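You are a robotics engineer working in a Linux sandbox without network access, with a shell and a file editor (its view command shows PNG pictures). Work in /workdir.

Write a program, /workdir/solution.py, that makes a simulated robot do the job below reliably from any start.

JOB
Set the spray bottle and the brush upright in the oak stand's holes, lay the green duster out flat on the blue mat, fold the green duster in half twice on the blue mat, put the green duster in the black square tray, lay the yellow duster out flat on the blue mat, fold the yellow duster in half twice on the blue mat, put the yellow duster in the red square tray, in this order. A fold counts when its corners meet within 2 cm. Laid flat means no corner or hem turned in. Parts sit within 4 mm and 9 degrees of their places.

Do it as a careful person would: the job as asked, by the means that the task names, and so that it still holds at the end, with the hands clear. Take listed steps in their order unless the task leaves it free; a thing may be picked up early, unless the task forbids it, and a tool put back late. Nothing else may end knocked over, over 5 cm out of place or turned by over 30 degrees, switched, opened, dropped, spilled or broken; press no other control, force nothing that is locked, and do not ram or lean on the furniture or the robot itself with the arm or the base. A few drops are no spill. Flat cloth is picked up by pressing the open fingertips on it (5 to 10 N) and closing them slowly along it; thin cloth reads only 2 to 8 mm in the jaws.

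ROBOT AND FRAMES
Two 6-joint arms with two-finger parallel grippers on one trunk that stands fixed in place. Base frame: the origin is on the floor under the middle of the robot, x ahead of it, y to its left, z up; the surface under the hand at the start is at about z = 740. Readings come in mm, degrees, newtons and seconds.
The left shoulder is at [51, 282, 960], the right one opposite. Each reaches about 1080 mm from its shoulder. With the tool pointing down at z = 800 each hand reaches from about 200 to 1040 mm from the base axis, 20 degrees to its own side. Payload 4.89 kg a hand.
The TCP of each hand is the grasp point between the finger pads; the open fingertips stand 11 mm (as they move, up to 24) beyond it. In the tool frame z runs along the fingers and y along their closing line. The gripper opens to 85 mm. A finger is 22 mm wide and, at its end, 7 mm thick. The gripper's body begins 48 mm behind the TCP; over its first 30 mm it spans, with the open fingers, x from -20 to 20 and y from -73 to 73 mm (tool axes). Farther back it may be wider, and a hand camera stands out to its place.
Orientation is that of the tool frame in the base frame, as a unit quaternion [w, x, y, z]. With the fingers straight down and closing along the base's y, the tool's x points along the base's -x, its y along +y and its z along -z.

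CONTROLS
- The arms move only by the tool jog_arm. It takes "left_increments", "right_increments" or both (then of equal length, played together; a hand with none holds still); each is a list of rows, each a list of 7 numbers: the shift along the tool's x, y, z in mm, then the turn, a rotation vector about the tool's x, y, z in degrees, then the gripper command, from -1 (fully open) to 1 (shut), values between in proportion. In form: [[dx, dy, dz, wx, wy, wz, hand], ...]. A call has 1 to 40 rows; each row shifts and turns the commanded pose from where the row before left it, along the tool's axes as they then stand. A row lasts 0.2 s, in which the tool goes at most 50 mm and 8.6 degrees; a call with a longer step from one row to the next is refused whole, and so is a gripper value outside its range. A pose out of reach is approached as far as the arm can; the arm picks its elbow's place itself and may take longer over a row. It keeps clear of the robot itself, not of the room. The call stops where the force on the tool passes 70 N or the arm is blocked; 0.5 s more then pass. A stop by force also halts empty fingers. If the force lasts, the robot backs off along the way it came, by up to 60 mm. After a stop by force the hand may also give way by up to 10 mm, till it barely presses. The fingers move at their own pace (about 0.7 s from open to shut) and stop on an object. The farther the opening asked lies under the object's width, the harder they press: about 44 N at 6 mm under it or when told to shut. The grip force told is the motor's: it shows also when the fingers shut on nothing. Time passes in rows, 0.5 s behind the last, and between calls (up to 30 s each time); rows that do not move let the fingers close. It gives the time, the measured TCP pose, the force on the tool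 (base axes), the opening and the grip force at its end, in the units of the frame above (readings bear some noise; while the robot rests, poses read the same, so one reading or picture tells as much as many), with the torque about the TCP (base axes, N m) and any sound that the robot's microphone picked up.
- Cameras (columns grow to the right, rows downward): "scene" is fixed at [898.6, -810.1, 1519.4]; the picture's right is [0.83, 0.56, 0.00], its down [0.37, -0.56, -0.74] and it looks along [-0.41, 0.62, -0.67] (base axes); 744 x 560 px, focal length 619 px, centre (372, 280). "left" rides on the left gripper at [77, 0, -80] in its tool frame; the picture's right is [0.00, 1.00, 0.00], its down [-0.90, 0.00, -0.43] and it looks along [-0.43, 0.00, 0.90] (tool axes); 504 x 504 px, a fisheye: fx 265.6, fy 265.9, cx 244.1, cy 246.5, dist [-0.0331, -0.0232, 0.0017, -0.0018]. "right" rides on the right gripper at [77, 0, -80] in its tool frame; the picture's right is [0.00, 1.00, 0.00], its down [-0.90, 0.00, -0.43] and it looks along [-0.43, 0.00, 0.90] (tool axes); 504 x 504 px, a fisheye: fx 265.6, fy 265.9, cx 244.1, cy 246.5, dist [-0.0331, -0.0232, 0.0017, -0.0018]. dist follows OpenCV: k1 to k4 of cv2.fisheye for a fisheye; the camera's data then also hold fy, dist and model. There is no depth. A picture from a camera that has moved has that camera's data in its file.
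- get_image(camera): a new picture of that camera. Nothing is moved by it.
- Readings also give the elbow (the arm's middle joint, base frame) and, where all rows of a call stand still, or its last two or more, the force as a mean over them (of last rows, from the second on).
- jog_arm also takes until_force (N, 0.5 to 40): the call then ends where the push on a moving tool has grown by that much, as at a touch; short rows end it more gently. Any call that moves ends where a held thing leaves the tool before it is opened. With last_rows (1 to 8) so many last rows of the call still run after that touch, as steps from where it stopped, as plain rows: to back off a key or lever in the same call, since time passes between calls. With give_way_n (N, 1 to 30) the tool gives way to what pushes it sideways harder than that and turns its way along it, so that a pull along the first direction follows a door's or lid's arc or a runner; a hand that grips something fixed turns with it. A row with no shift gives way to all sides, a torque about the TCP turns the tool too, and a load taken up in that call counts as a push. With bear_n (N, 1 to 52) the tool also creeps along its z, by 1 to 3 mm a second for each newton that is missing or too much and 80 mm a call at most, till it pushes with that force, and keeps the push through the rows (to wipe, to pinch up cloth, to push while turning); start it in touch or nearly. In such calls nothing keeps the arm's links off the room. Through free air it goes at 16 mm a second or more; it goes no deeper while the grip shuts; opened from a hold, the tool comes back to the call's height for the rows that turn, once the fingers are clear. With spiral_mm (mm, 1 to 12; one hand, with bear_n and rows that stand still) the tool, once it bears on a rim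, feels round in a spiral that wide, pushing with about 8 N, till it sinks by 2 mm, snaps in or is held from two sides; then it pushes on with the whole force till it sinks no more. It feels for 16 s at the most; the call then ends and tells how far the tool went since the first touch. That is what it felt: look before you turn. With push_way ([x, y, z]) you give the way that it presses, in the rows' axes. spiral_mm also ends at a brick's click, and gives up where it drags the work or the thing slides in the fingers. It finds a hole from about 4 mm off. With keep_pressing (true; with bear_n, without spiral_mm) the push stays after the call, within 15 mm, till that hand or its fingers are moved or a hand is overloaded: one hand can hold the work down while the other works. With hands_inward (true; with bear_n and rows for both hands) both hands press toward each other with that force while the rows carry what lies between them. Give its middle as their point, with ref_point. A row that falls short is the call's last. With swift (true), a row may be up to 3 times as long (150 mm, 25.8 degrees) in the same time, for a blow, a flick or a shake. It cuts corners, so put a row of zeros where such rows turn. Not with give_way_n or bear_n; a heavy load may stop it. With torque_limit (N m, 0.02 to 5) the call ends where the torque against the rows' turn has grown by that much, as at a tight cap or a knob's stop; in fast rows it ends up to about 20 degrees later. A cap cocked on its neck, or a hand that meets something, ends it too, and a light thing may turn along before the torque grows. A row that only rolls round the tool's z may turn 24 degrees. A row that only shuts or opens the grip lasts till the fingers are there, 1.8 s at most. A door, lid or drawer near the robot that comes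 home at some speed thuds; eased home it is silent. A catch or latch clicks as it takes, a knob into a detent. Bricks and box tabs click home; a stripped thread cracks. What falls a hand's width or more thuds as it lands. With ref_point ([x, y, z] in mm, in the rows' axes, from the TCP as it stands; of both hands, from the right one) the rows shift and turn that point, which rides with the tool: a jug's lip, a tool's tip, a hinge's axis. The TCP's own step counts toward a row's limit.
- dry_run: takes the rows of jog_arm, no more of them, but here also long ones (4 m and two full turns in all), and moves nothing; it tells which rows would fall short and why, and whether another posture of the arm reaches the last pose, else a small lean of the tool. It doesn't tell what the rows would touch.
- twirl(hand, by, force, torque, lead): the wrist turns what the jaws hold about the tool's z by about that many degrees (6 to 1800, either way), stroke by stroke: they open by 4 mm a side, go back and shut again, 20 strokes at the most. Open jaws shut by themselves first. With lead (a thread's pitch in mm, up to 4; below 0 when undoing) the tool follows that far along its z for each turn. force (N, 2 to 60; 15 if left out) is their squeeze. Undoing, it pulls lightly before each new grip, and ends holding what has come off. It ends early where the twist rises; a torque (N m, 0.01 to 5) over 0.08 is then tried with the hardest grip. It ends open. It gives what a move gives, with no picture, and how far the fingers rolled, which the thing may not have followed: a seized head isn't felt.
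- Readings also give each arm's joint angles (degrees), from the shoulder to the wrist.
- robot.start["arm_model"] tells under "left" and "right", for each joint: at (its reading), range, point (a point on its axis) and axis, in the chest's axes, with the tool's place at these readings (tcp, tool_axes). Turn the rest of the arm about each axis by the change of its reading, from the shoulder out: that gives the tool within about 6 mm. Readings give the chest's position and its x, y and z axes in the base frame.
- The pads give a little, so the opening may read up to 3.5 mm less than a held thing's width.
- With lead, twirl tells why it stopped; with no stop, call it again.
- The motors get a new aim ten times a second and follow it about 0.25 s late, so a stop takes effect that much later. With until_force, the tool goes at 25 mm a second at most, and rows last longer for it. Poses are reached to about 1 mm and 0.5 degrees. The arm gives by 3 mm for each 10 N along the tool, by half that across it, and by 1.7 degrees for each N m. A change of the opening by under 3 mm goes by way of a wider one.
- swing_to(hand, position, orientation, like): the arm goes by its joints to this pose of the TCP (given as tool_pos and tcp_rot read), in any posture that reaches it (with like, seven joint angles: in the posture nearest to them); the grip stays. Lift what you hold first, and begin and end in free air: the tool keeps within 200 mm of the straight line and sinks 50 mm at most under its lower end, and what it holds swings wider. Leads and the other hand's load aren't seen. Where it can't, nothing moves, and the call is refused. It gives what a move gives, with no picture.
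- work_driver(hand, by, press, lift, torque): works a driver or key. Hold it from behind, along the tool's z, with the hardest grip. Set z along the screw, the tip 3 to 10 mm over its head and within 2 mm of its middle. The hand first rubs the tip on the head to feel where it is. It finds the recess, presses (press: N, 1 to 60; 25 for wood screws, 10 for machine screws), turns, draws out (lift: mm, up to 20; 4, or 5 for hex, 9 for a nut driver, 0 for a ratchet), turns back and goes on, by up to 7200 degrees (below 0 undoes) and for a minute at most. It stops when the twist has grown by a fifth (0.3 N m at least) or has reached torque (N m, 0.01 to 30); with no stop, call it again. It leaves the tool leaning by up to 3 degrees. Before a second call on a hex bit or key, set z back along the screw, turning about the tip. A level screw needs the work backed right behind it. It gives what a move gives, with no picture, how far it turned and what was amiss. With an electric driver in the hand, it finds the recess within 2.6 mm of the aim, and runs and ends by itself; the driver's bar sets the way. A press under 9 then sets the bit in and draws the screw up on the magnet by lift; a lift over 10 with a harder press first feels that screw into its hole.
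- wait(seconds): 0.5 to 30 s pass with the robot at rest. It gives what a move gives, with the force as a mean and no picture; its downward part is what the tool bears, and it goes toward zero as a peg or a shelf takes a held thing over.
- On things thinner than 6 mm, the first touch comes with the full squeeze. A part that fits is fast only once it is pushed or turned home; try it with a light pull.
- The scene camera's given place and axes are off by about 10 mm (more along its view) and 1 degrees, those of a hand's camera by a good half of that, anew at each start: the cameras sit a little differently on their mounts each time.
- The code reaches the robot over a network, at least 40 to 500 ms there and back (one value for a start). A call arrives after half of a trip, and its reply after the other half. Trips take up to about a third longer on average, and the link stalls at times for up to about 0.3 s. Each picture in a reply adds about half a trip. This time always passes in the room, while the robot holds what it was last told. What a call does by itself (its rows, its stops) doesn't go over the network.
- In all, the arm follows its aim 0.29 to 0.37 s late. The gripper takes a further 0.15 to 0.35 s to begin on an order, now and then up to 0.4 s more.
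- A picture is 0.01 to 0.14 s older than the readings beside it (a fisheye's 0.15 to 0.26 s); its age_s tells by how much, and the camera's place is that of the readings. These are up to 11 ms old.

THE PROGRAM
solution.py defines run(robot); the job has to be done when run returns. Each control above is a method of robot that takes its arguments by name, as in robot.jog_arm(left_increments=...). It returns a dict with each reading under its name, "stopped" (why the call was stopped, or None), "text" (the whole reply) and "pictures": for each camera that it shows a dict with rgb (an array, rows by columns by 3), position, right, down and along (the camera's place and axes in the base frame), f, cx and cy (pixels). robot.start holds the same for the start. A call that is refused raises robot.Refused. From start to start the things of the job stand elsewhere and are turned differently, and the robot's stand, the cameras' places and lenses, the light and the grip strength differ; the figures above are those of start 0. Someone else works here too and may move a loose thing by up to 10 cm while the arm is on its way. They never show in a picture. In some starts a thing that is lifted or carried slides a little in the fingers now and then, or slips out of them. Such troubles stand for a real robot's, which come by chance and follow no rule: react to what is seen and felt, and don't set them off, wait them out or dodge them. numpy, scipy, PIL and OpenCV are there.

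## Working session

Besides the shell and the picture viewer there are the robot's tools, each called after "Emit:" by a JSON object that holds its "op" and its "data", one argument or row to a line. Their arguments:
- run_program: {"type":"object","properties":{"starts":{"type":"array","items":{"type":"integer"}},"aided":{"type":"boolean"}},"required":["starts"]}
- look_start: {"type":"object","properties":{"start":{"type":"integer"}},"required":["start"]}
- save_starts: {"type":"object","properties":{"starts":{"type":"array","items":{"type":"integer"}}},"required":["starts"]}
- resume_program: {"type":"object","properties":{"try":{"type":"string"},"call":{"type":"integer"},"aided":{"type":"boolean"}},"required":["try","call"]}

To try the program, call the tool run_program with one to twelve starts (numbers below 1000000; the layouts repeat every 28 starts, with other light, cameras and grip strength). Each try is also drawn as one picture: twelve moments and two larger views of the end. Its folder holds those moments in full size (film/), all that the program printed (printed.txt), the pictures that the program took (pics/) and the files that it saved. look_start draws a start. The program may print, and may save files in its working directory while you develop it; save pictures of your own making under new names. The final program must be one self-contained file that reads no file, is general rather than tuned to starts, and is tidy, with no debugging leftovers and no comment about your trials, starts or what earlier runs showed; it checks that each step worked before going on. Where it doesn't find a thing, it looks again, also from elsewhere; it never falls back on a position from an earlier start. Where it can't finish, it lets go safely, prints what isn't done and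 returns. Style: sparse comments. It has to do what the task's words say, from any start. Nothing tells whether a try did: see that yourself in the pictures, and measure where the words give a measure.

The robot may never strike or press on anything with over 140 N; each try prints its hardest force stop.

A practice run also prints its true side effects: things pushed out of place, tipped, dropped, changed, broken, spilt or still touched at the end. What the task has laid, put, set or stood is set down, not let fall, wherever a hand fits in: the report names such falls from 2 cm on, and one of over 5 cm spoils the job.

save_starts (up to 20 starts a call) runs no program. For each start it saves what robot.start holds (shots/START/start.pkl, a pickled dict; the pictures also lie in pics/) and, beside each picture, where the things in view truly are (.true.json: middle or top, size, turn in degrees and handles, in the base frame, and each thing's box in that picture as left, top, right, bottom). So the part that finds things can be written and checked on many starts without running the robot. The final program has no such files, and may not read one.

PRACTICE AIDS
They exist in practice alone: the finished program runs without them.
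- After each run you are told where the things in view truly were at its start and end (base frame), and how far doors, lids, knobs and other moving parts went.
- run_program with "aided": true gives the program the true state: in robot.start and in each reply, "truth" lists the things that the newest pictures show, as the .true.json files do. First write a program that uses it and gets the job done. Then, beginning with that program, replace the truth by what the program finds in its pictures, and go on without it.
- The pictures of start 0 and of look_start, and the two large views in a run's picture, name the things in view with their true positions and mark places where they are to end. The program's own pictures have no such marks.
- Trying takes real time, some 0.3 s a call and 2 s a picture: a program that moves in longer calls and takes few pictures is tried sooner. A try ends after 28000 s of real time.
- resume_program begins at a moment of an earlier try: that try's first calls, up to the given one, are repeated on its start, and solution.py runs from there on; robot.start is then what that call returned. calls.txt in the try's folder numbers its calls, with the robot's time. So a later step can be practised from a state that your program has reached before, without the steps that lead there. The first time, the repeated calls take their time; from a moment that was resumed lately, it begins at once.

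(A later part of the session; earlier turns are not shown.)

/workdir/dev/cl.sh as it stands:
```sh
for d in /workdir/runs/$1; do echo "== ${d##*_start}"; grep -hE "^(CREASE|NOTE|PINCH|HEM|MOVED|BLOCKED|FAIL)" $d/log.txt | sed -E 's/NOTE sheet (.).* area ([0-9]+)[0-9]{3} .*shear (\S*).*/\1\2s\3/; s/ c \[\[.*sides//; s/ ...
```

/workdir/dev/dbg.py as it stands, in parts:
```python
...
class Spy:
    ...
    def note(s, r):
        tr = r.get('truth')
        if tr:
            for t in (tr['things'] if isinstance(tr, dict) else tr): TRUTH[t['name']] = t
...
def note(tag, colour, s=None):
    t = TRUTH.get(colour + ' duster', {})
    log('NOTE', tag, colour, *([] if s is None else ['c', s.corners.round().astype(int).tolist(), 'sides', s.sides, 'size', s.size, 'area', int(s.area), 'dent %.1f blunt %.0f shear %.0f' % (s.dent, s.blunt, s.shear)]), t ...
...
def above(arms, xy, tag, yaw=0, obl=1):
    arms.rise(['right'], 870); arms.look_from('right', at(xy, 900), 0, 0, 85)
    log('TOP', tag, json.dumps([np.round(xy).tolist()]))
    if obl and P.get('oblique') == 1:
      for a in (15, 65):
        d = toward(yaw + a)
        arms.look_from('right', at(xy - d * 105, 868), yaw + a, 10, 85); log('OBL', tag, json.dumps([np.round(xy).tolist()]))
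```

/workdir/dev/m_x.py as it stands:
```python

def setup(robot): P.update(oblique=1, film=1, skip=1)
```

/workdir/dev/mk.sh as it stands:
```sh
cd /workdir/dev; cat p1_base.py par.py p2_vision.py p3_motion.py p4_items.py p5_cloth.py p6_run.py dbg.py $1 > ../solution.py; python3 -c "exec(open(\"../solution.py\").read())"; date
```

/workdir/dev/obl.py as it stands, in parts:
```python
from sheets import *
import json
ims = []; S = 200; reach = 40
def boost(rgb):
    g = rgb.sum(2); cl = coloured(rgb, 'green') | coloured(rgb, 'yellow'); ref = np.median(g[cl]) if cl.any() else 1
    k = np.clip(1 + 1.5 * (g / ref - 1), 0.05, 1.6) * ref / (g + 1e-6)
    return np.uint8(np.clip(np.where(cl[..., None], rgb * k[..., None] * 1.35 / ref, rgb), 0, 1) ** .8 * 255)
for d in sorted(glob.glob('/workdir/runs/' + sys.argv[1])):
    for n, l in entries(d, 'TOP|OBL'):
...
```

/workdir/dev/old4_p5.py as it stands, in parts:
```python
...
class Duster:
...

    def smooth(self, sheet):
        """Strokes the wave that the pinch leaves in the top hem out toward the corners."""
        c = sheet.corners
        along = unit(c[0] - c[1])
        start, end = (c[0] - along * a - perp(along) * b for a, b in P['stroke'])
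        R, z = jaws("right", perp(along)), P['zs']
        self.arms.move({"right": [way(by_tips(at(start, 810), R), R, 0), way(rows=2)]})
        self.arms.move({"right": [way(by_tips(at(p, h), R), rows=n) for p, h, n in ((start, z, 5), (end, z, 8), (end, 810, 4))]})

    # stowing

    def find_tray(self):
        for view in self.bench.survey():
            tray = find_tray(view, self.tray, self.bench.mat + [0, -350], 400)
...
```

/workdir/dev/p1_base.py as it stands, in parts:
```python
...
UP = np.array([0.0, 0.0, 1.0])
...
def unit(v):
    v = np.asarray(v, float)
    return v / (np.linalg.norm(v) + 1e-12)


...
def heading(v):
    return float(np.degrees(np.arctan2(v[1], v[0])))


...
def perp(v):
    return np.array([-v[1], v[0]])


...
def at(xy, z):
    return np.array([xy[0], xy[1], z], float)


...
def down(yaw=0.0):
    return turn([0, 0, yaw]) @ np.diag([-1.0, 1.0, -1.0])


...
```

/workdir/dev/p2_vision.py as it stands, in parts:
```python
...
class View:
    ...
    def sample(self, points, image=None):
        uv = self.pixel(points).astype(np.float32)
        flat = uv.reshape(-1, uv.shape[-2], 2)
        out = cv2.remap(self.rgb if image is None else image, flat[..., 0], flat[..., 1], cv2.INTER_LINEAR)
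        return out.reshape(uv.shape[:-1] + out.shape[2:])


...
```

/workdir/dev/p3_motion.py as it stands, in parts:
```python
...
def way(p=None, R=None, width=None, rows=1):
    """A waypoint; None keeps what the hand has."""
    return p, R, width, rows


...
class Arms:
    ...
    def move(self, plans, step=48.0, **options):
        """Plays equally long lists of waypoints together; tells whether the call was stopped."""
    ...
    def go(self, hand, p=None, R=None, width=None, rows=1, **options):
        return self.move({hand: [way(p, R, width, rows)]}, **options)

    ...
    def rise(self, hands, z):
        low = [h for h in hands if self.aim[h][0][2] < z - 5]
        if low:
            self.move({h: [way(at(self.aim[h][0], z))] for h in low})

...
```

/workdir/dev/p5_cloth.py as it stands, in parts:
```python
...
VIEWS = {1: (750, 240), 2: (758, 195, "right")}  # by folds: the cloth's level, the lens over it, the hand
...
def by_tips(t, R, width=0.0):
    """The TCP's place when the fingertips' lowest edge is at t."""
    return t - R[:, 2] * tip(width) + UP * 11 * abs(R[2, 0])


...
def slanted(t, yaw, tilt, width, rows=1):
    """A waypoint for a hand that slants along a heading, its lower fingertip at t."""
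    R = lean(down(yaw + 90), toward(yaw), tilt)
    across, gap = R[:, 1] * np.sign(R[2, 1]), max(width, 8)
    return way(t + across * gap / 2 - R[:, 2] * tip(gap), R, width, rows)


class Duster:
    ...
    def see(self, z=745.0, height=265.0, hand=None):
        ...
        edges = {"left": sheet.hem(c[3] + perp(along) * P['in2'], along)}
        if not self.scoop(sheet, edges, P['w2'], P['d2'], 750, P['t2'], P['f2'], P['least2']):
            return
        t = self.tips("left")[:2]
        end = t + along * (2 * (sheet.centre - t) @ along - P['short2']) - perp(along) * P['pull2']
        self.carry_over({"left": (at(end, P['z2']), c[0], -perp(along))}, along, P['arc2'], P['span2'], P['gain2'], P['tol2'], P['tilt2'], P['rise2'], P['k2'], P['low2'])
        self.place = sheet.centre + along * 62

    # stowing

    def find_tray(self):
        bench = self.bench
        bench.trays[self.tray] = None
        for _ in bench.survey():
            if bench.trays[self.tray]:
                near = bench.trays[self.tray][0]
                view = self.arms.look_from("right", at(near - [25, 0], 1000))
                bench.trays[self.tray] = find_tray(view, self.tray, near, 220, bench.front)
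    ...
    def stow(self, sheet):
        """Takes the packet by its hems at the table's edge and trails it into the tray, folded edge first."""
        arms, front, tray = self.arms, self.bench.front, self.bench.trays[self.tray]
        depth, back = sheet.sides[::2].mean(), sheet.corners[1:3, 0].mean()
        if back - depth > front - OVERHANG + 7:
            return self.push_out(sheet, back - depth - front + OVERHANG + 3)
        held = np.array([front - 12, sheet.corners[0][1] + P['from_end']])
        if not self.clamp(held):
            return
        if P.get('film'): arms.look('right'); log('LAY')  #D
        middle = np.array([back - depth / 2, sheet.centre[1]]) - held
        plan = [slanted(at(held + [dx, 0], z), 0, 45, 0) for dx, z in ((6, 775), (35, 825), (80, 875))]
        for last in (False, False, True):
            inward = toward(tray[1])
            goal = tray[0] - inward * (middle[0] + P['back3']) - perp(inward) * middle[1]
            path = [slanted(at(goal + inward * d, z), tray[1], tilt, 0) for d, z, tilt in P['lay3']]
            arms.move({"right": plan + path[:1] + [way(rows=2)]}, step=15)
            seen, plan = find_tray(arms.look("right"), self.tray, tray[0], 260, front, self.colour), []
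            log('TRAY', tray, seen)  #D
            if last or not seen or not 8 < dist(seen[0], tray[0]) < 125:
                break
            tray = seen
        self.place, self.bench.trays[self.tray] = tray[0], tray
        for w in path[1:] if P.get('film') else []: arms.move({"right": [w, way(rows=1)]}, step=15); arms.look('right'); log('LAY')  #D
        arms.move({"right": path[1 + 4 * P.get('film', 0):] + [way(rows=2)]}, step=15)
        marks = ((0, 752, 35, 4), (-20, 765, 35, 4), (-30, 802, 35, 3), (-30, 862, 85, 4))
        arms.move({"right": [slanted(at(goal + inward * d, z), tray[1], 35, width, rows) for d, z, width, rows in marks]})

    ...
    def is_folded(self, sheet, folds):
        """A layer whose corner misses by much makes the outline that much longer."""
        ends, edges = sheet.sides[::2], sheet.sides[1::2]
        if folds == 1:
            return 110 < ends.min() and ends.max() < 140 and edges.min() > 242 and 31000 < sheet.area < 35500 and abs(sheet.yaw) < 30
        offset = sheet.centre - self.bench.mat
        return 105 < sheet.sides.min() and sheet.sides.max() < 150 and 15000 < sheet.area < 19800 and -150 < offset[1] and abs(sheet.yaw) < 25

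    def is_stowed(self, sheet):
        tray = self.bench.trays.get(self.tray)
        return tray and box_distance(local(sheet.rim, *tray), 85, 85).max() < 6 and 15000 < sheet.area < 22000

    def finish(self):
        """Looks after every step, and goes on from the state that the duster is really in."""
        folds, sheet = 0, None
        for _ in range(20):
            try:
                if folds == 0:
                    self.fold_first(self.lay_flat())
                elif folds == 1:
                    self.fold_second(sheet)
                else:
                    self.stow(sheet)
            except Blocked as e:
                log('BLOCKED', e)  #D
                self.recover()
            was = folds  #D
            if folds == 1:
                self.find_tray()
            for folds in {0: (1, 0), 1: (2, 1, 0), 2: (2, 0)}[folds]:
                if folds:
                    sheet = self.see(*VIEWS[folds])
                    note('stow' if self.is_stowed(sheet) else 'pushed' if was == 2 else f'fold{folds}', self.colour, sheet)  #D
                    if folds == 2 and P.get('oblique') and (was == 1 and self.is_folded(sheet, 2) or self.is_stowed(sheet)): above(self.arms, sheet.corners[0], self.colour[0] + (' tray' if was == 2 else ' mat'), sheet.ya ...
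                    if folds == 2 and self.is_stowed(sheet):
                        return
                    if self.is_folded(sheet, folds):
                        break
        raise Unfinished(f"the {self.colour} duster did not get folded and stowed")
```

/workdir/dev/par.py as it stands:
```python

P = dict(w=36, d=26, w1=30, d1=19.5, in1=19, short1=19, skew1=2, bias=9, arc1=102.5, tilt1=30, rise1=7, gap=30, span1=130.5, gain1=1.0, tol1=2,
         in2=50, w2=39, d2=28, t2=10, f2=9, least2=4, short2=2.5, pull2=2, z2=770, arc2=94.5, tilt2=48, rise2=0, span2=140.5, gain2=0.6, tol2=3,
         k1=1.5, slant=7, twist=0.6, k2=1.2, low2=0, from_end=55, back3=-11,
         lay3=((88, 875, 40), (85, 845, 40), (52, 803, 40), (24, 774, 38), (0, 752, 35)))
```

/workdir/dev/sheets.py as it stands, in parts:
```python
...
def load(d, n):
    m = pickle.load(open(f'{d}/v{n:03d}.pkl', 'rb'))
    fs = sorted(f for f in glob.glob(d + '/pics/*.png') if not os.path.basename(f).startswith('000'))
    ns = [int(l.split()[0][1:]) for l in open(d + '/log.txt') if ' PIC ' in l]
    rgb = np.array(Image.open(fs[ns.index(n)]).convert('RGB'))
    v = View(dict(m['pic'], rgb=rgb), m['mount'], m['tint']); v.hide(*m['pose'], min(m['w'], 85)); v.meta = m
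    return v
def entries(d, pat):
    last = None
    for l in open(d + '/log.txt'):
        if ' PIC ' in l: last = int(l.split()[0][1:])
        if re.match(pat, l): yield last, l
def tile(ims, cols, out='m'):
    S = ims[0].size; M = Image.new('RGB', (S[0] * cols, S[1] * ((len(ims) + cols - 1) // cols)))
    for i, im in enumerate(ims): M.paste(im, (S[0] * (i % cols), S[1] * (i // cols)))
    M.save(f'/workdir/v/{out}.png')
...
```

Emit:
{"op": "run_program", "data": {
  "starts": [43,33,42,28]
}}

```text
start 43: the program ran to its end; ended at 832 s after 385 calls; force stops 0; side effects: none; picture: runs/041_start43/film.png
truly, at the start (base frame, mm): oak stand middle [844.0, -474.0, 756.0], turned -24.0 degrees; spray bottle middle [530.0, -463.0, 790.0], turned 12.0 degrees; dusting brush middle [616.0, -480.0, 780.0], turned 95.0 degrees; green duster middle [623.0, 338.0, 751.0]; blue mat top [735.0, -5.0, 742.0], turned -90.0 degrees; duster tray black top [617.0, -329.0, 744.0], turned -92.0 degrees; yellow duster middle [895.0, 297.0, 753.0]; duster tray red top [855.0, -305.0, 744.0], turned -96.0 degrees; square tray middle [617.0, -329.0, 750.0], turned -92.0 degrees; square tray middle [855.0, -305.0, 750.0], turned -96.0 degrees
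truly, at the end (base frame, mm): oak stand middle [844.0, -474.0, 756.0], turned -24.0 degrees; spray bottle middle [530.0, -463.0, 790.0], turned 12.0 degrees; dusting brush middle [616.0, -480.0, 780.0], turned 95.0 degrees; green duster middle [609.0, -328.0, 758.0]; blue mat top [735.0, -5.0, 742.0], turned -90.0 degrees; duster tray black top [617.0, -329.0, 744.0], turned -92.0 degrees; yellow duster middle [855.0, -304.0, 761.0]; duster tray red top [854.0, -306.0, 744.0], turned -96.0 degrees; square tray middle [617.0, -329.0, 750.0], turned -92.0 degrees

start 33: the program ran to its end; ended at 539 s after 265 calls; force stops 0; side effects: none; picture: runs/041_start33/film.png
truly, at the start (base frame, mm): oak stand middle [559.0, -497.0, 756.0], turned 85.0 degrees; spray bottle middle [799.0, -458.0, 790.0], turned 27.0 degrees; dusting brush middle [659.0, -470.0, 780.0], turned -172.0 degrees; green duster middle [558.0, 307.0, 751.0]; blue mat top [685.0, -5.0, 742.0], turned -90.0 degrees; duster tray black top [565.0, -316.0, 744.0], turned -98.0 degrees; yellow duster middle [822.0, 361.0, 753.0]; duster tray red top [780.0, -290.0, 744.0], turned -92.0 degrees
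truly, at the end (base frame, mm): oak stand middle [559.0, -497.0, 756.0], turned 85.0 degrees; spray bottle middle [799.0, -458.0, 790.0], turned 27.0 degrees; dusting brush middle [659.0, -470.0, 780.0], turned -172.0 degrees; green duster middle [561.0, -314.0, 761.0]; blue mat top [685.0, -5.0, 742.0], turned -90.0 degrees; duster tray black top [565.0, -316.0, 744.0], turned -98.0 degrees; yellow duster middle [776.0, -290.0, 757.0]; duster tray red top [780.0, -290.0, 744.0], turned -92.0 degrees; square tray middle [565.0, -316.0, 750.0], turned -98.0 degrees

start 42: the program ran to its end; ended at 481 s after 252 calls; force stops 0; side effects: none; picture: runs/041_start42/film.png
truly, at the start (base frame, mm): oak stand middle [619.0, -449.0, 756.0], turned 133.0 degrees; spray bottle middle [473.0, -461.0, 790.0], turned -116.0 degrees; dusting brush middle [468.0, -389.0, 780.0], turned 56.0 degrees; green duster middle [513.0, 365.0, 751.0]; blue mat top [635.0, 45.0, 742.0], turned -90.0 degrees; duster tray black top [540.0, -229.0, 744.0], turned -90.0 degrees; yellow duster middle [780.0, 429.0, 753.0]; duster tray red top [760.0, -260.0, 744.0], turned -103.0 degrees; square tray middle [760.0, -260.0, 750.0], turned -103.0 degrees; square tray middle [540.0, -229.0, 750.0], turned -90.0 degrees
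truly, at the end (base frame, mm): oak stand middle [619.0, -449.0, 756.0], turned 133.0 degrees; spray bottle middle [473.0, -461.0, 790.0], turned -116.0 degrees; dusting brush middle [468.0, -389.0, 780.0], turned 56.0 degrees; green duster middle [541.0, -229.0, 757.0]; blue mat top [635.0, 45.0, 742.0], turned -90.0 degrees; duster tray black top [540.0, -229.0, 744.0], turned -90.0 degrees; yellow duster middle [757.0, -257.0, 758.0]; duster tray red top [760.0, -260.0, 744.0], turned -103.0 degrees; square tray middle [540.0, -229.0, 750.0], turned -90.0 degrees

start 28: the program ran to its end; ended at 490 s after 254 calls; force stops 0; side effects: none; picture: runs/041_start28/film.png
truly, at the start (base frame, mm): oak stand middle [600.0, -470.0, 756.0], turned 178.0 degrees; spray bottle middle [474.0, -480.0, 790.0], turned -56.0 degrees; dusting brush middle [416.0, -438.0, 780.0], turned -108.0 degrees; green duster middle [512.0, 360.0, 751.0]; blue mat top [635.0, 45.0, 742.0], turned -90.0 degrees; duster tray black top [513.0, -275.0, 744.0], turned -26.0 degrees; yellow duster middle [791.0, 385.0, 753.0]; duster tray red top [757.0, -238.0, 744.0], turned -95.0 degrees; square tray middle [513.0, -275.0, 750.0], turned -26.0 degrees; square tray middle [757.0, -238.0, 750.0], turned -95.0 degrees
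truly, at the end (base frame, mm): oak stand middle [600.0, -470.0, 756.0], turned 178.0 degrees; spray bottle middle [474.0, -480.0, 790.0], turned -56.0 degrees; dusting brush middle [416.0, -438.0, 780.0], turned -108.0 degrees; green duster middle [522.0, -268.0, 761.0]; blue mat top [635.0, 45.0, 742.0], turned -90.0 degrees; duster tray black top [513.0, -275.0, 744.0], turned -26.0 degrees; yellow duster middle [753.0, -233.0, 757.0]; duster tray red top [757.0, -238.0, 744.0], turned -95.0 degrees; square tray middle [513.0, -275.0, 750.0], turned -26.0 degrees
```

```bash
cd /workdir/dev && sh cl.sh '041*' | sed -E 's/\|p\[[0-9.,]*\]//g'; cat > lay.py <<'E'
from sheets import *
import json
exec(open('obl.py').read().split('for d in')[0].split('import json')[1])
S=215; ims=[]
for d in sorted(glob.glob('/workdir/runs/'+sys.argv[1])):
    for n,l in entries(d,'LAY|OBL|TOP . tray'):
        v=load(d,n)
        if l[0]=='L':
            p,R=v.meta['pose']; o=p+R[:,2]*20+R[:,0]*35; r=60
        else: o=at(np.array(json.loads(l[l.index('[['):]))[0]+12,755); r=45
        z=unit(o-v.pos); x=unit(np.cross(z,UP if l[0]!='T' else [1,0,0])); y=np.cross(z,x); m=np.linspace(-r,r,S)
        im=Image.fromarray(boost(v.sample(o+m[None,:,None]*x+m[:,None,None]*y))); ImageDraw.Draw(im).text((4,2),d[-2:],fill=(255,0,255)); ims.append(im)
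tile(ims,int(sys.argv[2]))
E
python3 lay.py '041*' 8
```

```text
== 28
g49s-2|MOVED|g49s-3|g64s-1|e0.0t0 [-3 3] [12 -0.5]|e5.7t3 [-3 3] [3.6 -1.5]|fold1 [114 270 125 258] A331 |e0.0t0 [-6] [-4.2]|fold2 [120 134 125 135] A168 |pushed [116 134 116 118] A157  stow [127 145 137 110] A181 
y45s-9|MOVED|y45s-10|y56s5|y65s6|y65s-5|e0.0t0 [0 -5] [1.3 -2.2]|fold1 [127 269 127 258] A329 |e0.0t0 [-5] [6.6]|e4.0t0 [-5] [3.6]|fold2 [125 134 132 130] A171 |pushed [128 133 131 118] A168  stow [126 135 133 129] A175 
== 33
g49s-3|MOVED|g49s-3|g65s-4|e0.0t0 [-3 1] [10.5 0.2]|e5.3t2 [-3 0] [3.9 0.1]|fold1 [120 269 121 258] A331 |e0.0t0 [-2] [-6.8]|fold2 [123 132 123 135] A170 |pushed [118 131 119 122] A159  stow [122 133 127 137] A181 
y46s-8|MOVED|y46s-9|y56s9|y66s5|y65s-4|e0.0t0 [-6 -3] [2.7 -3.2]|fold1 [125 269 132 259] A334 |e0.0t0 [-4] [-4.7]|fold2 [126 140 129 131] A174 |pushed [119 138 128 124] A167  stow [126 138 132 128] A176 
== 42
g48s-2|g66s-3|e0.0t0 [-7 0] [2.5 -2.5]|fold1 [124 266 122 263] A331 |e0.0t0 [-1] [2.9]|fold2 [125 139 129 133] A174 |pushed [120 137 125 121] A165  stow [126 143 135 129] A185 
y45s-12|MOVED|y45s-12|y54s10|y65s4|y65s-8|e0.0t0 [0 -6] [-0.5 0]|fold1 [129 268 127 258] A331 |e0.0t0 [-1] [6.5]|e3.9t0 [-1] [6.7]|e6.6t0 [-1] [3.9]|fold2 [124 137 130 133] A175 |pushed [130 135 129 115] A170  stow [122 138 131 134] A179 
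== 43
g49s-3|g66s-3|e0.0t0 [-10 -5] [3.3 -1.3]|fold1 [121 264 130 257] A331 |e0.0t0 [-2] [-0.9]|fold2 [123 138 129 133] A172 |pushed [120 137 126 121] A165  stow [128 141 135 119] A180 
y46s-12|MOVED|y45s-12|y64s-5|e0.0t0 [-2 0] [3 4.4]|e3.7t0 [-2 -1] [1.5 2.5]|fold1 [124 268 125 258] A327 |e0.0t0 [-11] [-2.3]|fold2 [124 135 132 129] A171 |pushed [123 135 131 120] A168 |pushed [130 136 130 147] A182 |y19s-10|y20s14|y42s19|y48s44|y36s-38|y49s-36|y66s1|e0.0t0 [-11 0] [-0.4 -3.5]|fold1 [122 269 130 254] A336 |e0.0t0 [1] [-3.7]|fold2 [120 138 121 137] A173 |pushed [111 138 117 122] A156  stow [117 139 121 108] A167 
```

View /workdir/v/m.png

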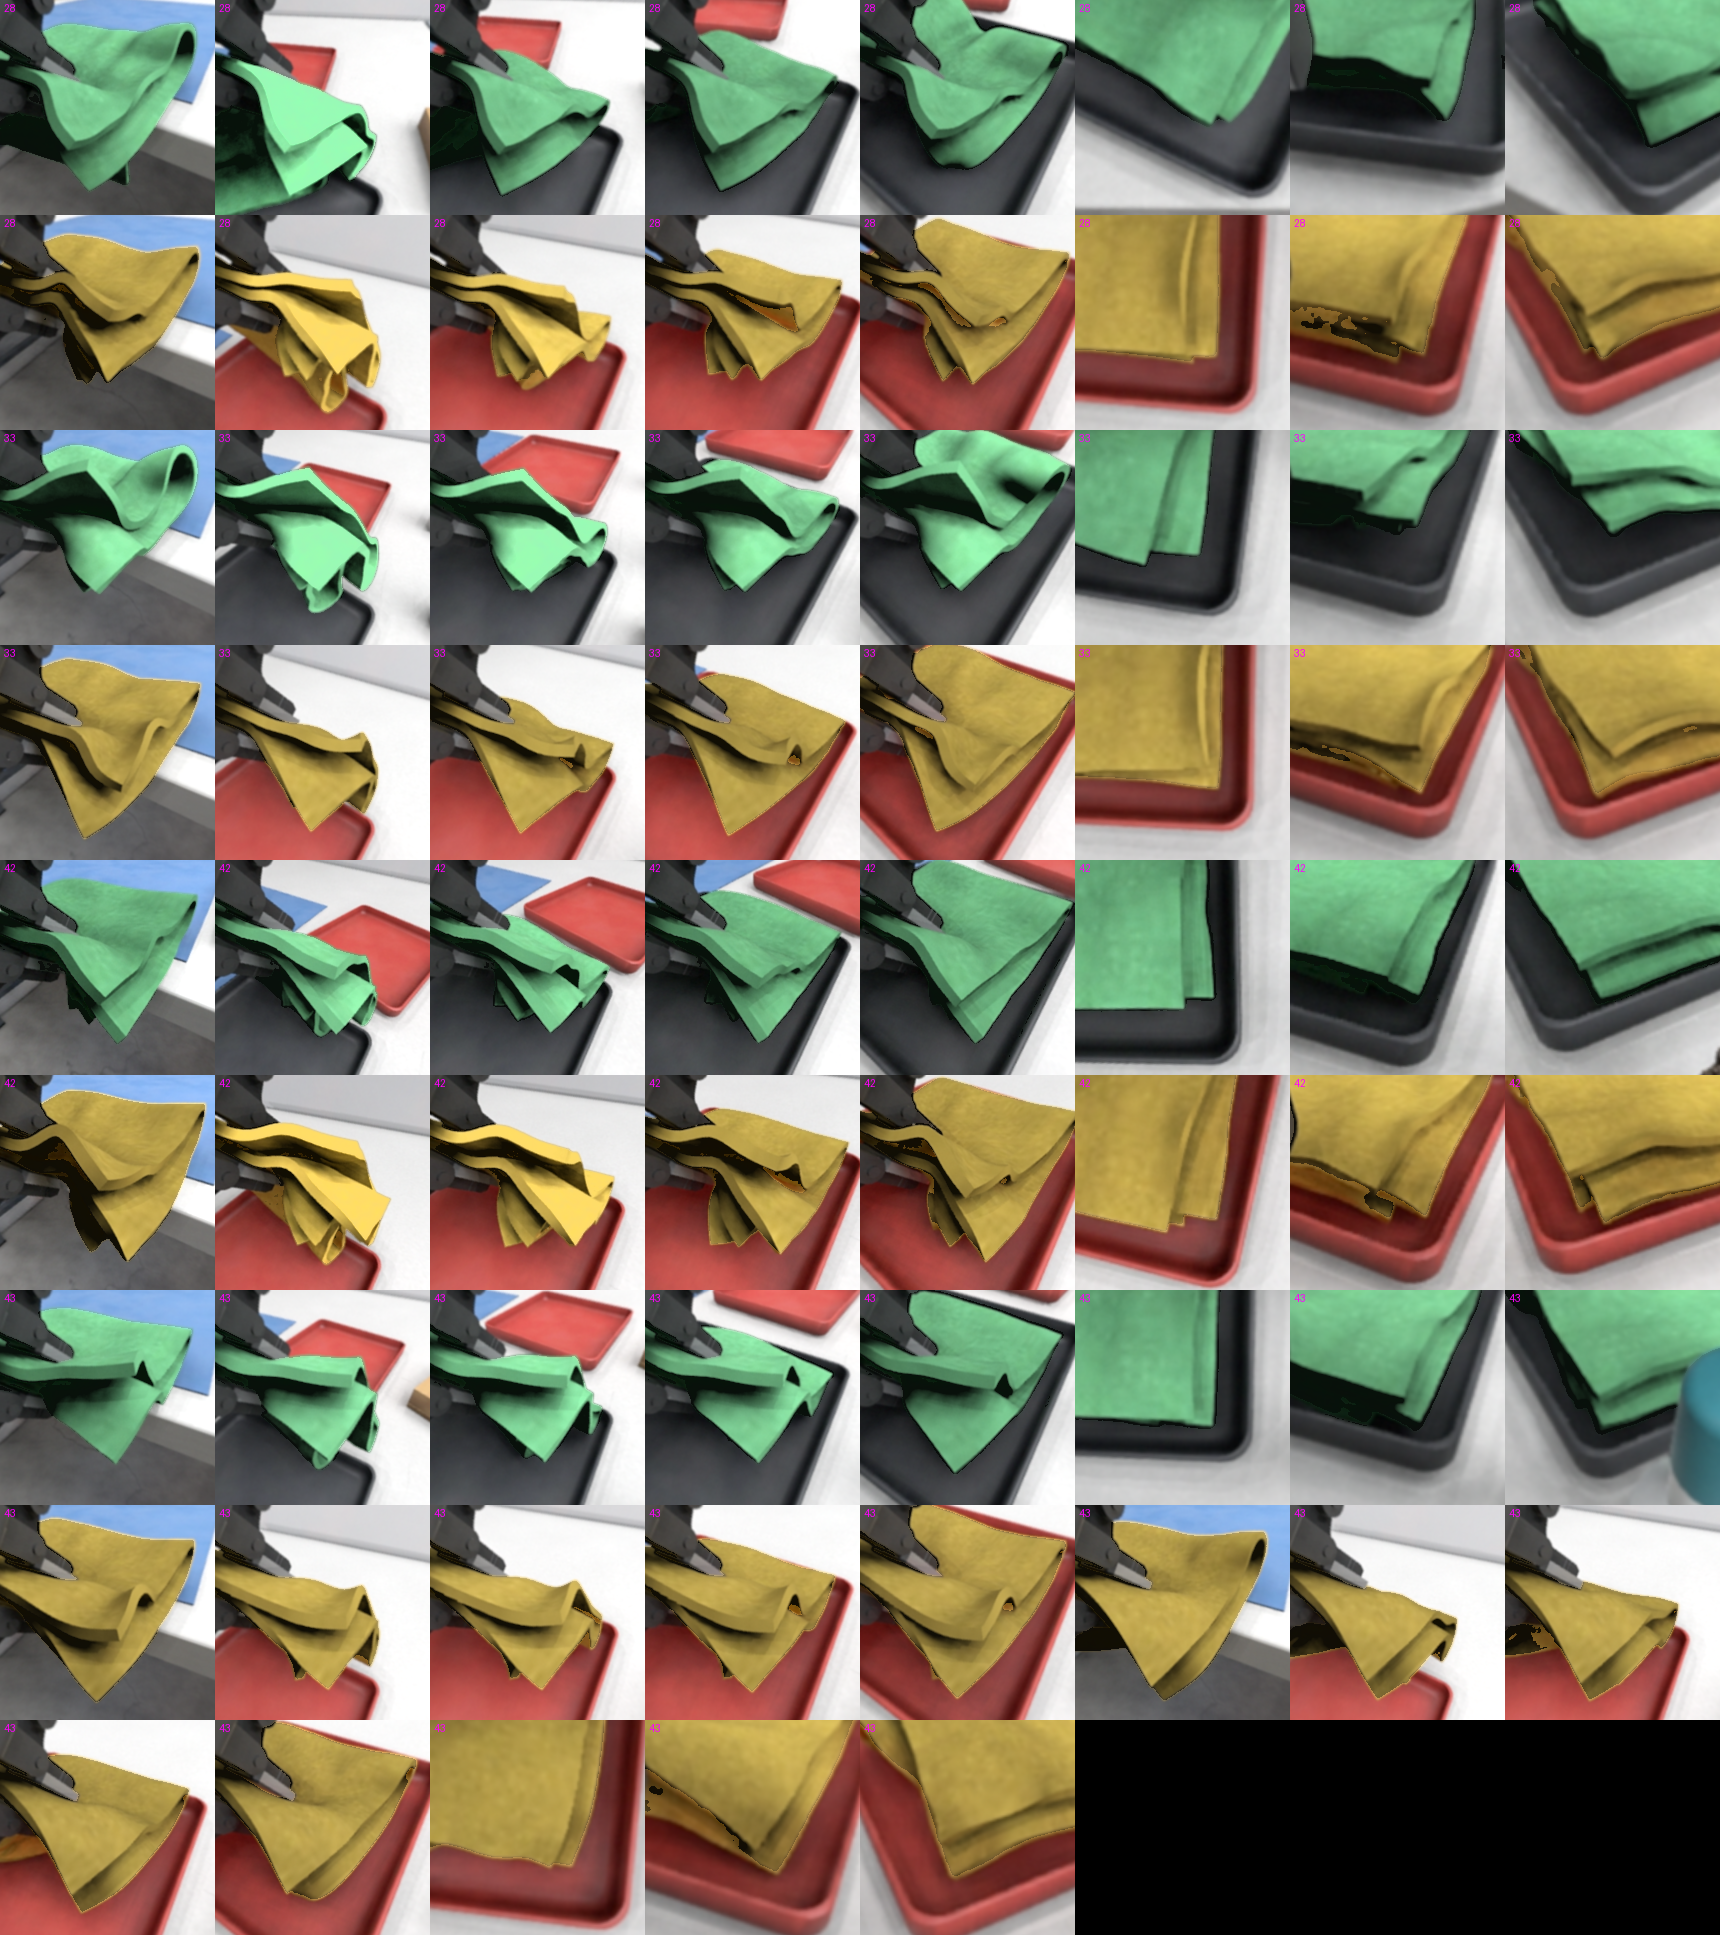

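```bash
cd /workdir/dev && grep -n -A14 'NOTE pushed yellow' ../runs/041_start43/log.txt | head -24 | cut -c1-170; python3 - <<'E'
s=open('p5_cloth.py').read()
s=s.replace("path = [slanted(at(goal + inward * d, z), tray[1], tilt, 0) for d, z, tilt in P['lay3']]","path = [slanted(at(goal + inward * d + perp(inward) * s, z), tray[1], tilt, 0) for d, s, z, tilt in P['lay3']]")
s=s.replace("""    # stowing
""","""    def smooth(self, sheet):
        \"\"\"Strokes the top layer toward its corner.\"\"\"
        arms, c = self.arms, sheet.corners
        along = unit(c[1] - c[2])
        start, R = c[3] + along * P['s_from'] + perp(along) * P['s_in'], down(heading(along) + 90)
        arms.rise(["right"], 860)
        arms.move({"right": [way(by_tips(at(start, z), R), R, 0) for z in (830, 772)] + [way(rows=2)]})
        arms.move({"right": [way(rows=6)]}, bear_n=P['s_n'])
        arms.move({"right": [way(arms.aim["right"][0] + at(along * P['s_by'], 0), rows=8), way(rows=2)]}, bear_n=P['s_n'])
        arms.go("right", arms.aim["right"][0] + UP * 40, rows=5)

    # stowing
""")
s=s.replace("""                    if folds == 2 and self.is_stowed(sheet):
""","""                    if was == 1 and folds == 2 and P.get('s_n') and self.is_folded(sheet, 2): c0 = sheet.corners[0]; self.smooth(sheet); sheet = self.see(*VIEWS[2]); note('smoothed', self.colour, sheet); above(self.arms, c0, self.colour[0] + ' sm', 0, 0)  #D
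                    if folds == 2 and self.is_stowed(sheet):
""")
open('p5_cloth.py','w').write(s)
p=open('par.py').read()
p=p[:p.index("lay3=")]+"s_from=70, s_in=25, s_n=1.5, s_by=20,\n         lay3=((88, 0, 875, 40), (85, 0, 845, 40), (48, -10, 805, 40), (10, -20, 784, 38), (-3, -14, 768, 36), (0, 2, 752, 35)))\n\n"
p=p.replace("from_end=55","from_end=45")
open('par.py','w').write(p)
E
sed -i 's/oblique=1, film=1/oblique=1/' m_x.py; sed -i 's/for a in (15, 65):/for a in (35,):/' dbg.py; sh mk.sh m_x.py
```

```text
250:NOTE pushed yellow c [[462, -151], [585, -166], [586, -31], [455, -31]] sides [123.9 135.5 131.  120.7] size [136.  139.8] area 16822 dent 3.9 blunt 21 shear -11 None
251-#199 t=405.3 clamp:1234<stow:1248<finish:1293  | r [469.1, -96.7, 763.3] F[0.7, 0.3, 1.9] w16.5  
252-PINCH [16.5]
253-#200 PIC right stow:1250<finish:1293
254-LAY
255-#201 t=414.4 stow:1257<finish:1293  | r [900.5, -312.8, 894.6] F[-0.3, 0.4, -1.1] w16.2  
256-#202 t=415.7 stow:1257<finish:1293  | r [900.4, -312.7, 894.7] F[0.2, 0.8, 0.0] w16.2  
257-#203 PIC right stow:1258<finish:1293
258-TRAY (array([ 854.1, -304.1]), np.float64(-6.432133120679168)) (array([ 853.5, -304.7]), np.float64(-6.417314613914925))
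259-#204 t=417.8 stow:1264<finish:1293  | r [898.3, -312.8, 864.9] F[-0.1, 0.4, -0.4] w16.2  
260-#205 PIC right stow:1264<finish:1293
261-LAY
262-#206 t=419.9 stow:1264<finish:1293  | r [865.0, -308.6, 822.7] F[-0.4, 0.1, -0.5] w16.2  
263-#207 PIC right stow:1264<finish:1293
264-LAY
--
275:NOTE pushed yellow c [[750, -366], [879, -386], [894, -250], [767, -220]] sides [130.2 136.9 130.6 147.5] size [135.7 154.6] area 18229 dent 5.7 blunt 21 shear -11 No
276-#216 t=434.6 look_from:522<see:912<lay_flat:1086<finish:1289  | r [865.9, -303.2, 930.3] F[0.3, 0.9, 0.0] w84.9  
277-#217 PIC right look_from:523<see:912<lay_flat:1086<finish:1289
278-NOTE sheet yellow c [[753, -368], [884, -389], [898, -248], [772, -219]] sides [132.3 141.7 129.9 150.1] size [136.6 157.7] area 19167 dent 4.5 blunt 25 shear -10 Non
279-#218 t=439.9 scoop:938<shake_out:1072<lay_flat:1100<finish:1289  | r [890.8, -256.6, 830.1] F[-0.1, -0.7, 0.3] w39.7  
280-#219 PIC right scoop:940<shake_out:1072<lay_flat:1100<finish:1289
281-HEM right 5.0
282-#220 t=442.1 scoop:947<shake_out:1072<lay_flat:1100<finish:1289  | r [886.8, -258.0, 782.9] F[-1.1, 0.6, 1.5] w40.0  
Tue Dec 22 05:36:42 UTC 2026
```

Emit:
{"op": "run_program", "data": {
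  "starts": [43,33,45,28]
}}

```text
start 43: the program ran to its end; ended at 792 s after 362 calls; force stops 0; side effects: none; picture: runs/042_start43/film.png
truly, at the start (base frame, mm): oak stand middle [844.0, -474.0, 756.0], turned -24.0 degrees; spray bottle middle [530.0, -463.0, 790.0], turned 12.0 degrees; dusting brush middle [616.0, -480.0, 780.0], turned 95.0 degrees; green duster middle [623.0, 338.0, 751.0]; blue mat top [735.0, -5.0, 742.0], turned -90.0 degrees; duster tray black top [617.0, -329.0, 744.0], turned -92.0 degrees; yellow duster middle [895.0, 297.0, 753.0]; duster tray red top [855.0, -305.0, 744.0], turned -96.0 degrees; square tray middle [617.0, -329.0, 750.0], turned -92.0 degrees; square tray middle [855.0, -305.0, 750.0], turned -96.0 degrees
truly, at the end (base frame, mm): oak stand middle [844.0, -474.0, 756.0], turned -24.0 degrees; spray bottle middle [530.0, -463.0, 790.0], turned 12.0 degrees; dusting brush middle [616.0, -480.0, 780.0], turned 95.0 degrees; green duster middle [610.0, -336.0, 758.0]; blue mat top [735.0, -5.0, 742.0], turned -90.0 degrees; duster tray black top [617.0, -329.0, 744.0], turned -92.0 degrees; yellow duster middle [844.0, -314.0, 759.0]; duster tray red top [855.0, -305.0, 744.0], turned -96.0 degrees; square tray middle [617.0, -329.0, 750.0], turned -92.0 degrees

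start 33: the program ran to its end; ended at 567 s after 265 calls; force stops 0; side effects: none; picture: runs/042_start33/film.png
truly, at the start (base frame, mm): oak stand middle [559.0, -497.0, 756.0], turned 85.0 degrees; spray bottle middle [799.0, -458.0, 790.0], turned 27.0 degrees; dusting brush middle [659.0, -470.0, 780.0], turned -172.0 degrees; green duster middle [558.0, 307.0, 751.0]; blue mat top [685.0, -5.0, 742.0], turned -90.0 degrees; duster tray black top [565.0, -316.0, 744.0], turned -98.0 degrees; yellow duster middle [822.0, 361.0, 753.0]; duster tray red top [780.0, -290.0, 744.0], turned -92.0 degrees
truly, at the end (base frame, mm): oak stand middle [559.0, -497.0, 756.0], turned 85.0 degrees; spray bottle middle [799.0, -458.0, 790.0], turned 27.0 degrees; dusting brush middle [659.0, -470.0, 780.0], turned -172.0 degrees; green duster middle [565.0, -324.0, 760.0]; blue mat top [685.0, -5.0, 742.0], turned -90.0 degrees; duster tray black top [565.0, -316.0, 744.0], turned -98.0 degrees; yellow duster middle [770.0, -297.0, 758.0]; duster tray red top [780.0, -290.0, 744.0], turned -92.0 degrees; square tray middle [565.0, -316.0, 750.0], turned -98.0 degrees

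start 45: the program ran to its end; ended at 530 s after 236 calls; force stops 0; side effects: none; picture: runs/042_start45/film.png
truly, at the start (base frame, mm): oak stand middle [716.0, -435.0, 756.0], turned 93.0 degrees; spray bottle middle [530.0, -473.0, 790.0], turned -49.0 degrees; dusting brush middle [637.0, -410.0, 780.0], turned 148.0 degrees; green duster middle [569.0, 412.0, 751.0]; blue mat top [685.0, 45.0, 742.0], turned -90.0 degrees; duster tray black top [573.0, -245.0, 744.0], turned -81.0 degrees; yellow duster middle [836.0, 399.0, 753.0]; duster tray red top [780.0, -235.0, 744.0], turned -90.0 degrees; square tray middle [573.0, -245.0, 750.0], turned -81.0 degrees; square tray middle [780.0, -235.0, 750.0], turned -90.0 degrees
truly, at the end (base frame, mm): oak stand middle [716.0, -435.0, 756.0], turned 93.0 degrees; spray bottle middle [530.0, -473.0, 790.0], turned -49.0 degrees; dusting brush middle [637.0, -410.0, 780.0], turned 148.0 degrees; green duster middle [566.0, -252.0, 758.0]; blue mat top [685.0, 45.0, 742.0], turned -90.0 degrees; duster tray black top [573.0, -245.0, 744.0], turned -81.0 degrees; yellow duster middle [781.0, -241.0, 759.0]; duster tray red top [780.0, -235.0, 744.0], turned -90.0 degrees; square tray middle [573.0, -245.0, 750.0], turned -81.0 degrees

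start 28: the program ran to its end; ended at 559 s after 289 calls; force stops 0; side effects: none; picture: runs/042_start28/film.png
truly, at the start (base frame, mm): oak stand middle [600.0, -470.0, 756.0], turned 178.0 degrees; spray bottle middle [474.0, -480.0, 790.0], turned -56.0 degrees; dusting brush middle [416.0, -438.0, 780.0], turned -108.0 degrees; green duster middle [512.0, 360.0, 751.0]; blue mat top [635.0, 45.0, 742.0], turned -90.0 degrees; duster tray black top [513.0, -275.0, 744.0], turned -26.0 degrees; yellow duster middle [791.0, 385.0, 753.0]; duster tray red top [757.0, -238.0, 744.0], turned -95.0 degrees; square tray middle [513.0, -275.0, 750.0], turned -26.0 degrees; square tray middle [757.0, -238.0, 750.0], turned -95.0 degrees
truly, at the end (base frame, mm): oak stand middle [600.0, -470.0, 756.0], turned 178.0 degrees; spray bottle middle [474.0, -480.0, 790.0], turned -56.0 degrees; dusting brush middle [416.0, -438.0, 780.0], turned -108.0 degrees; green duster middle [509.0, -279.0, 759.0]; blue mat top [635.0, 45.0, 742.0], turned -90.0 degrees; duster tray black top [513.0, -275.0, 744.0], turned -26.0 degrees; yellow duster middle [751.0, -242.0, 758.0]; duster tray red top [757.0, -238.0, 744.0], turned -95.0 degrees; square tray middle [513.0, -275.0, 750.0], turned -26.0 degrees
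```

```bash
cd /workdir/dev && python3 o2.py '042*' 12; sh cl.sh '042*' | sed -E 's/\|p\[[0-9.,]*\]//g'; grep -h 'smooth:' ../runs/042_start33/log.txt | cut -c1-150
```

```text
== 28
g48s-3|MOVED|g48s-3|g64s-1|e0.0t0 [-4 0] [12.7 1]|e6.9t3 [-3 0] [2.8 -4.2]|fold1 [124 268 120 246] A328 |e0.0t0 [8] [-5.1]|fold2 [118 134 129 133] A167 |smoothed [120 133 128 132] A167 |pushed [122 134 126 123] A167  stow [134 134 131 109] A172 
y45s-9|MOVED|y45s-9|y53s16|y65s2|y65s-5|BLOCKED stopped in row 3 (right hand): the held thing left the tool; the commanded pose is now the measured one|fold1 [249 245 246 253] A631 |y65s-5|e0.0t0 [-7 -6] [3.5 5.4]|e4.5t0 [-6 -3] [3.5 1.4]|fold1 [125 268 127 255] A327 |e0.0t0 [-4] [6.6]|e4.0t0 [-4] [2.6]|fold2 [123 136 129 130] A170 |smoothed [125 135 129 131] A171 |pushed [124 135 129 118] A166  stow [124 136 130 123] A171 
== 33
g49s-2|MOVED|g49s-3|g64s-1|e0.0t0 [-4 1] [14 2.3]|e8.1t3 [-3 2] [6.3 -0.3]|e10.1t3 [-3 2] [4.5 -2.4]|fold1 [114 271 119 259] A329 |e0.0t0 [-5] [-2.9]|fold2 [119 134 126 135] A167 |smoothed [120 134 125 137] A168 |pushed [119 133 123 127] A164  stow [129 132 129 113] A167 
y46s-9|MOVED|y45s-9|y55s7|y65s5|y65s-5|e0.0t0 [-2 -6] [-0.5 2.3]|fold1 [128 269 128 255] A329 |e0.0t0 [-3] [1.8]|fold2 [124 138 128 131] A174 |smoothed [125 136 128 133] A175 |pushed [125 136 125 119] A168  stow [125 135 131 124] A172 
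== 43
g49s-3|g66s-2|e0.0t0 [-8 -4] [1.5 -0.4]|fold1 [121 264 128 259] A329 |e0.0t0 [-3] [0.4]|fold2 [121 139 131 133] A173 |smoothed [123 139 131 133] A174 |pushed [120 138 128 122] A167  stow [130 141 136 123] A181 
y45s-13|MOVED|y45s-13|y56s10|y66s4|y66s-6|e0.0t0 [-3 -6] [-0.5 -1.7]|fold1 [125 268 126 260] A329 |e0.0t0 [-2] [2.6]|fold2 [124 138 130 130] A174 |smoothed [124 136 129 132] A174 |pushed [123 138 126 117] A165 |pushed [135 137 133 112] A175 |y18s-11|y24s-16|y47s-54|y66s-1|e0.0t0 [-6 -5] [-0.5 -0.5]|fold1 [124 266 127 260] A340 |e0.0t0 [-5] [-0.5]|fold2 [130 129 134 127] A173 |smoothed [130 128 134 128] A173 |pushed [128 129 132 122] A168  stow [132 126 132 116] A166 
== 45
g49s-3|MOVED|g49s-3|g65s-1|e0.0t0 [-1 -3] [13.6 0.5]|e7.1t4 [-1 -2] [6.3 -3]|fold1 [116 270 126 259] A331 |e0.0t0 [-7] [-0.3]|fold2 [125 132 123 127] A166 |smoothed [125 131 123 127] A167 |pushed [119 132 116 115] A156  stow [127 132 127 119] A171 
y45s-10|y63s-2|y65s-6|e0.0t0 [-4 -5] [5.3 0.6]|e2.9t0 [-5 -5] [4.3 0.5]|fold1 [121 268 127 258] A331 |e0.0t0 [-2] [-0.5]|fold2 [123 140 130 131] A175 |smoothed [125 139 130 130] A174 |pushed [121 139 130 126] A172  stow [127 142 128 121] A170 
#98 t=199.2 rise:529<smooth:1203<finish:1317  | r [700.1, -157.0, 859.3] F[-0.1, -0.2, 0.4] w84.5  
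#99 t=201.2 smooth:1204<finish:1317  | r [634.9, -89.2, 793.7] F[0.2, 0.3, 0.1] w0.3  
#100 t=203.2 smooth:1205<finish:1317 {'bear_n': 1.5} | r [634.6, -89.2, 790.4] F[-0.3, 0.8, 0.4] w0.3  
#101 t=206.0 smooth:1206<finish:1317 {'bear_n': 1.5} | r [636.2, -108.9, 784.5] F[0.0, 0.4, 0.5] w0.3  
#102 t=207.8 smooth:1207<finish:1317  | r [636.8, -109.5, 824.8] F[0.3, -0.6, 0.0] w0.3  
#234 t=499.4 rise:529<smooth:1203<finish:1317  | r [593.3, -141.7, 860.2] F[-0.5, 0.3, -0.7] w85.1  
#235 t=501.4 smooth:1204<finish:1317  | r [536.5, -78.3, 796.8] F[-0.3, 0.3, 0.6] w0.0  
#236 t=503.4 smooth:1205<finish:1317 {'bear_n': 1.5} | r [536.5, -78.7, 792.8] F[-0.2, -0.1, -0.2] w0.0  
#237 t=506.2 smooth:1206<finish:1317 {'bear_n': 1.5} | r [536.4, -98.8, 787.4] F[0.5, 0.9, 0.1] w0.0  
#238 t=508.0 smooth:1207<finish:1317  | r [536.3, -99.0, 827.5] F[0.0, -0.1, -0.4] w0.0  
```

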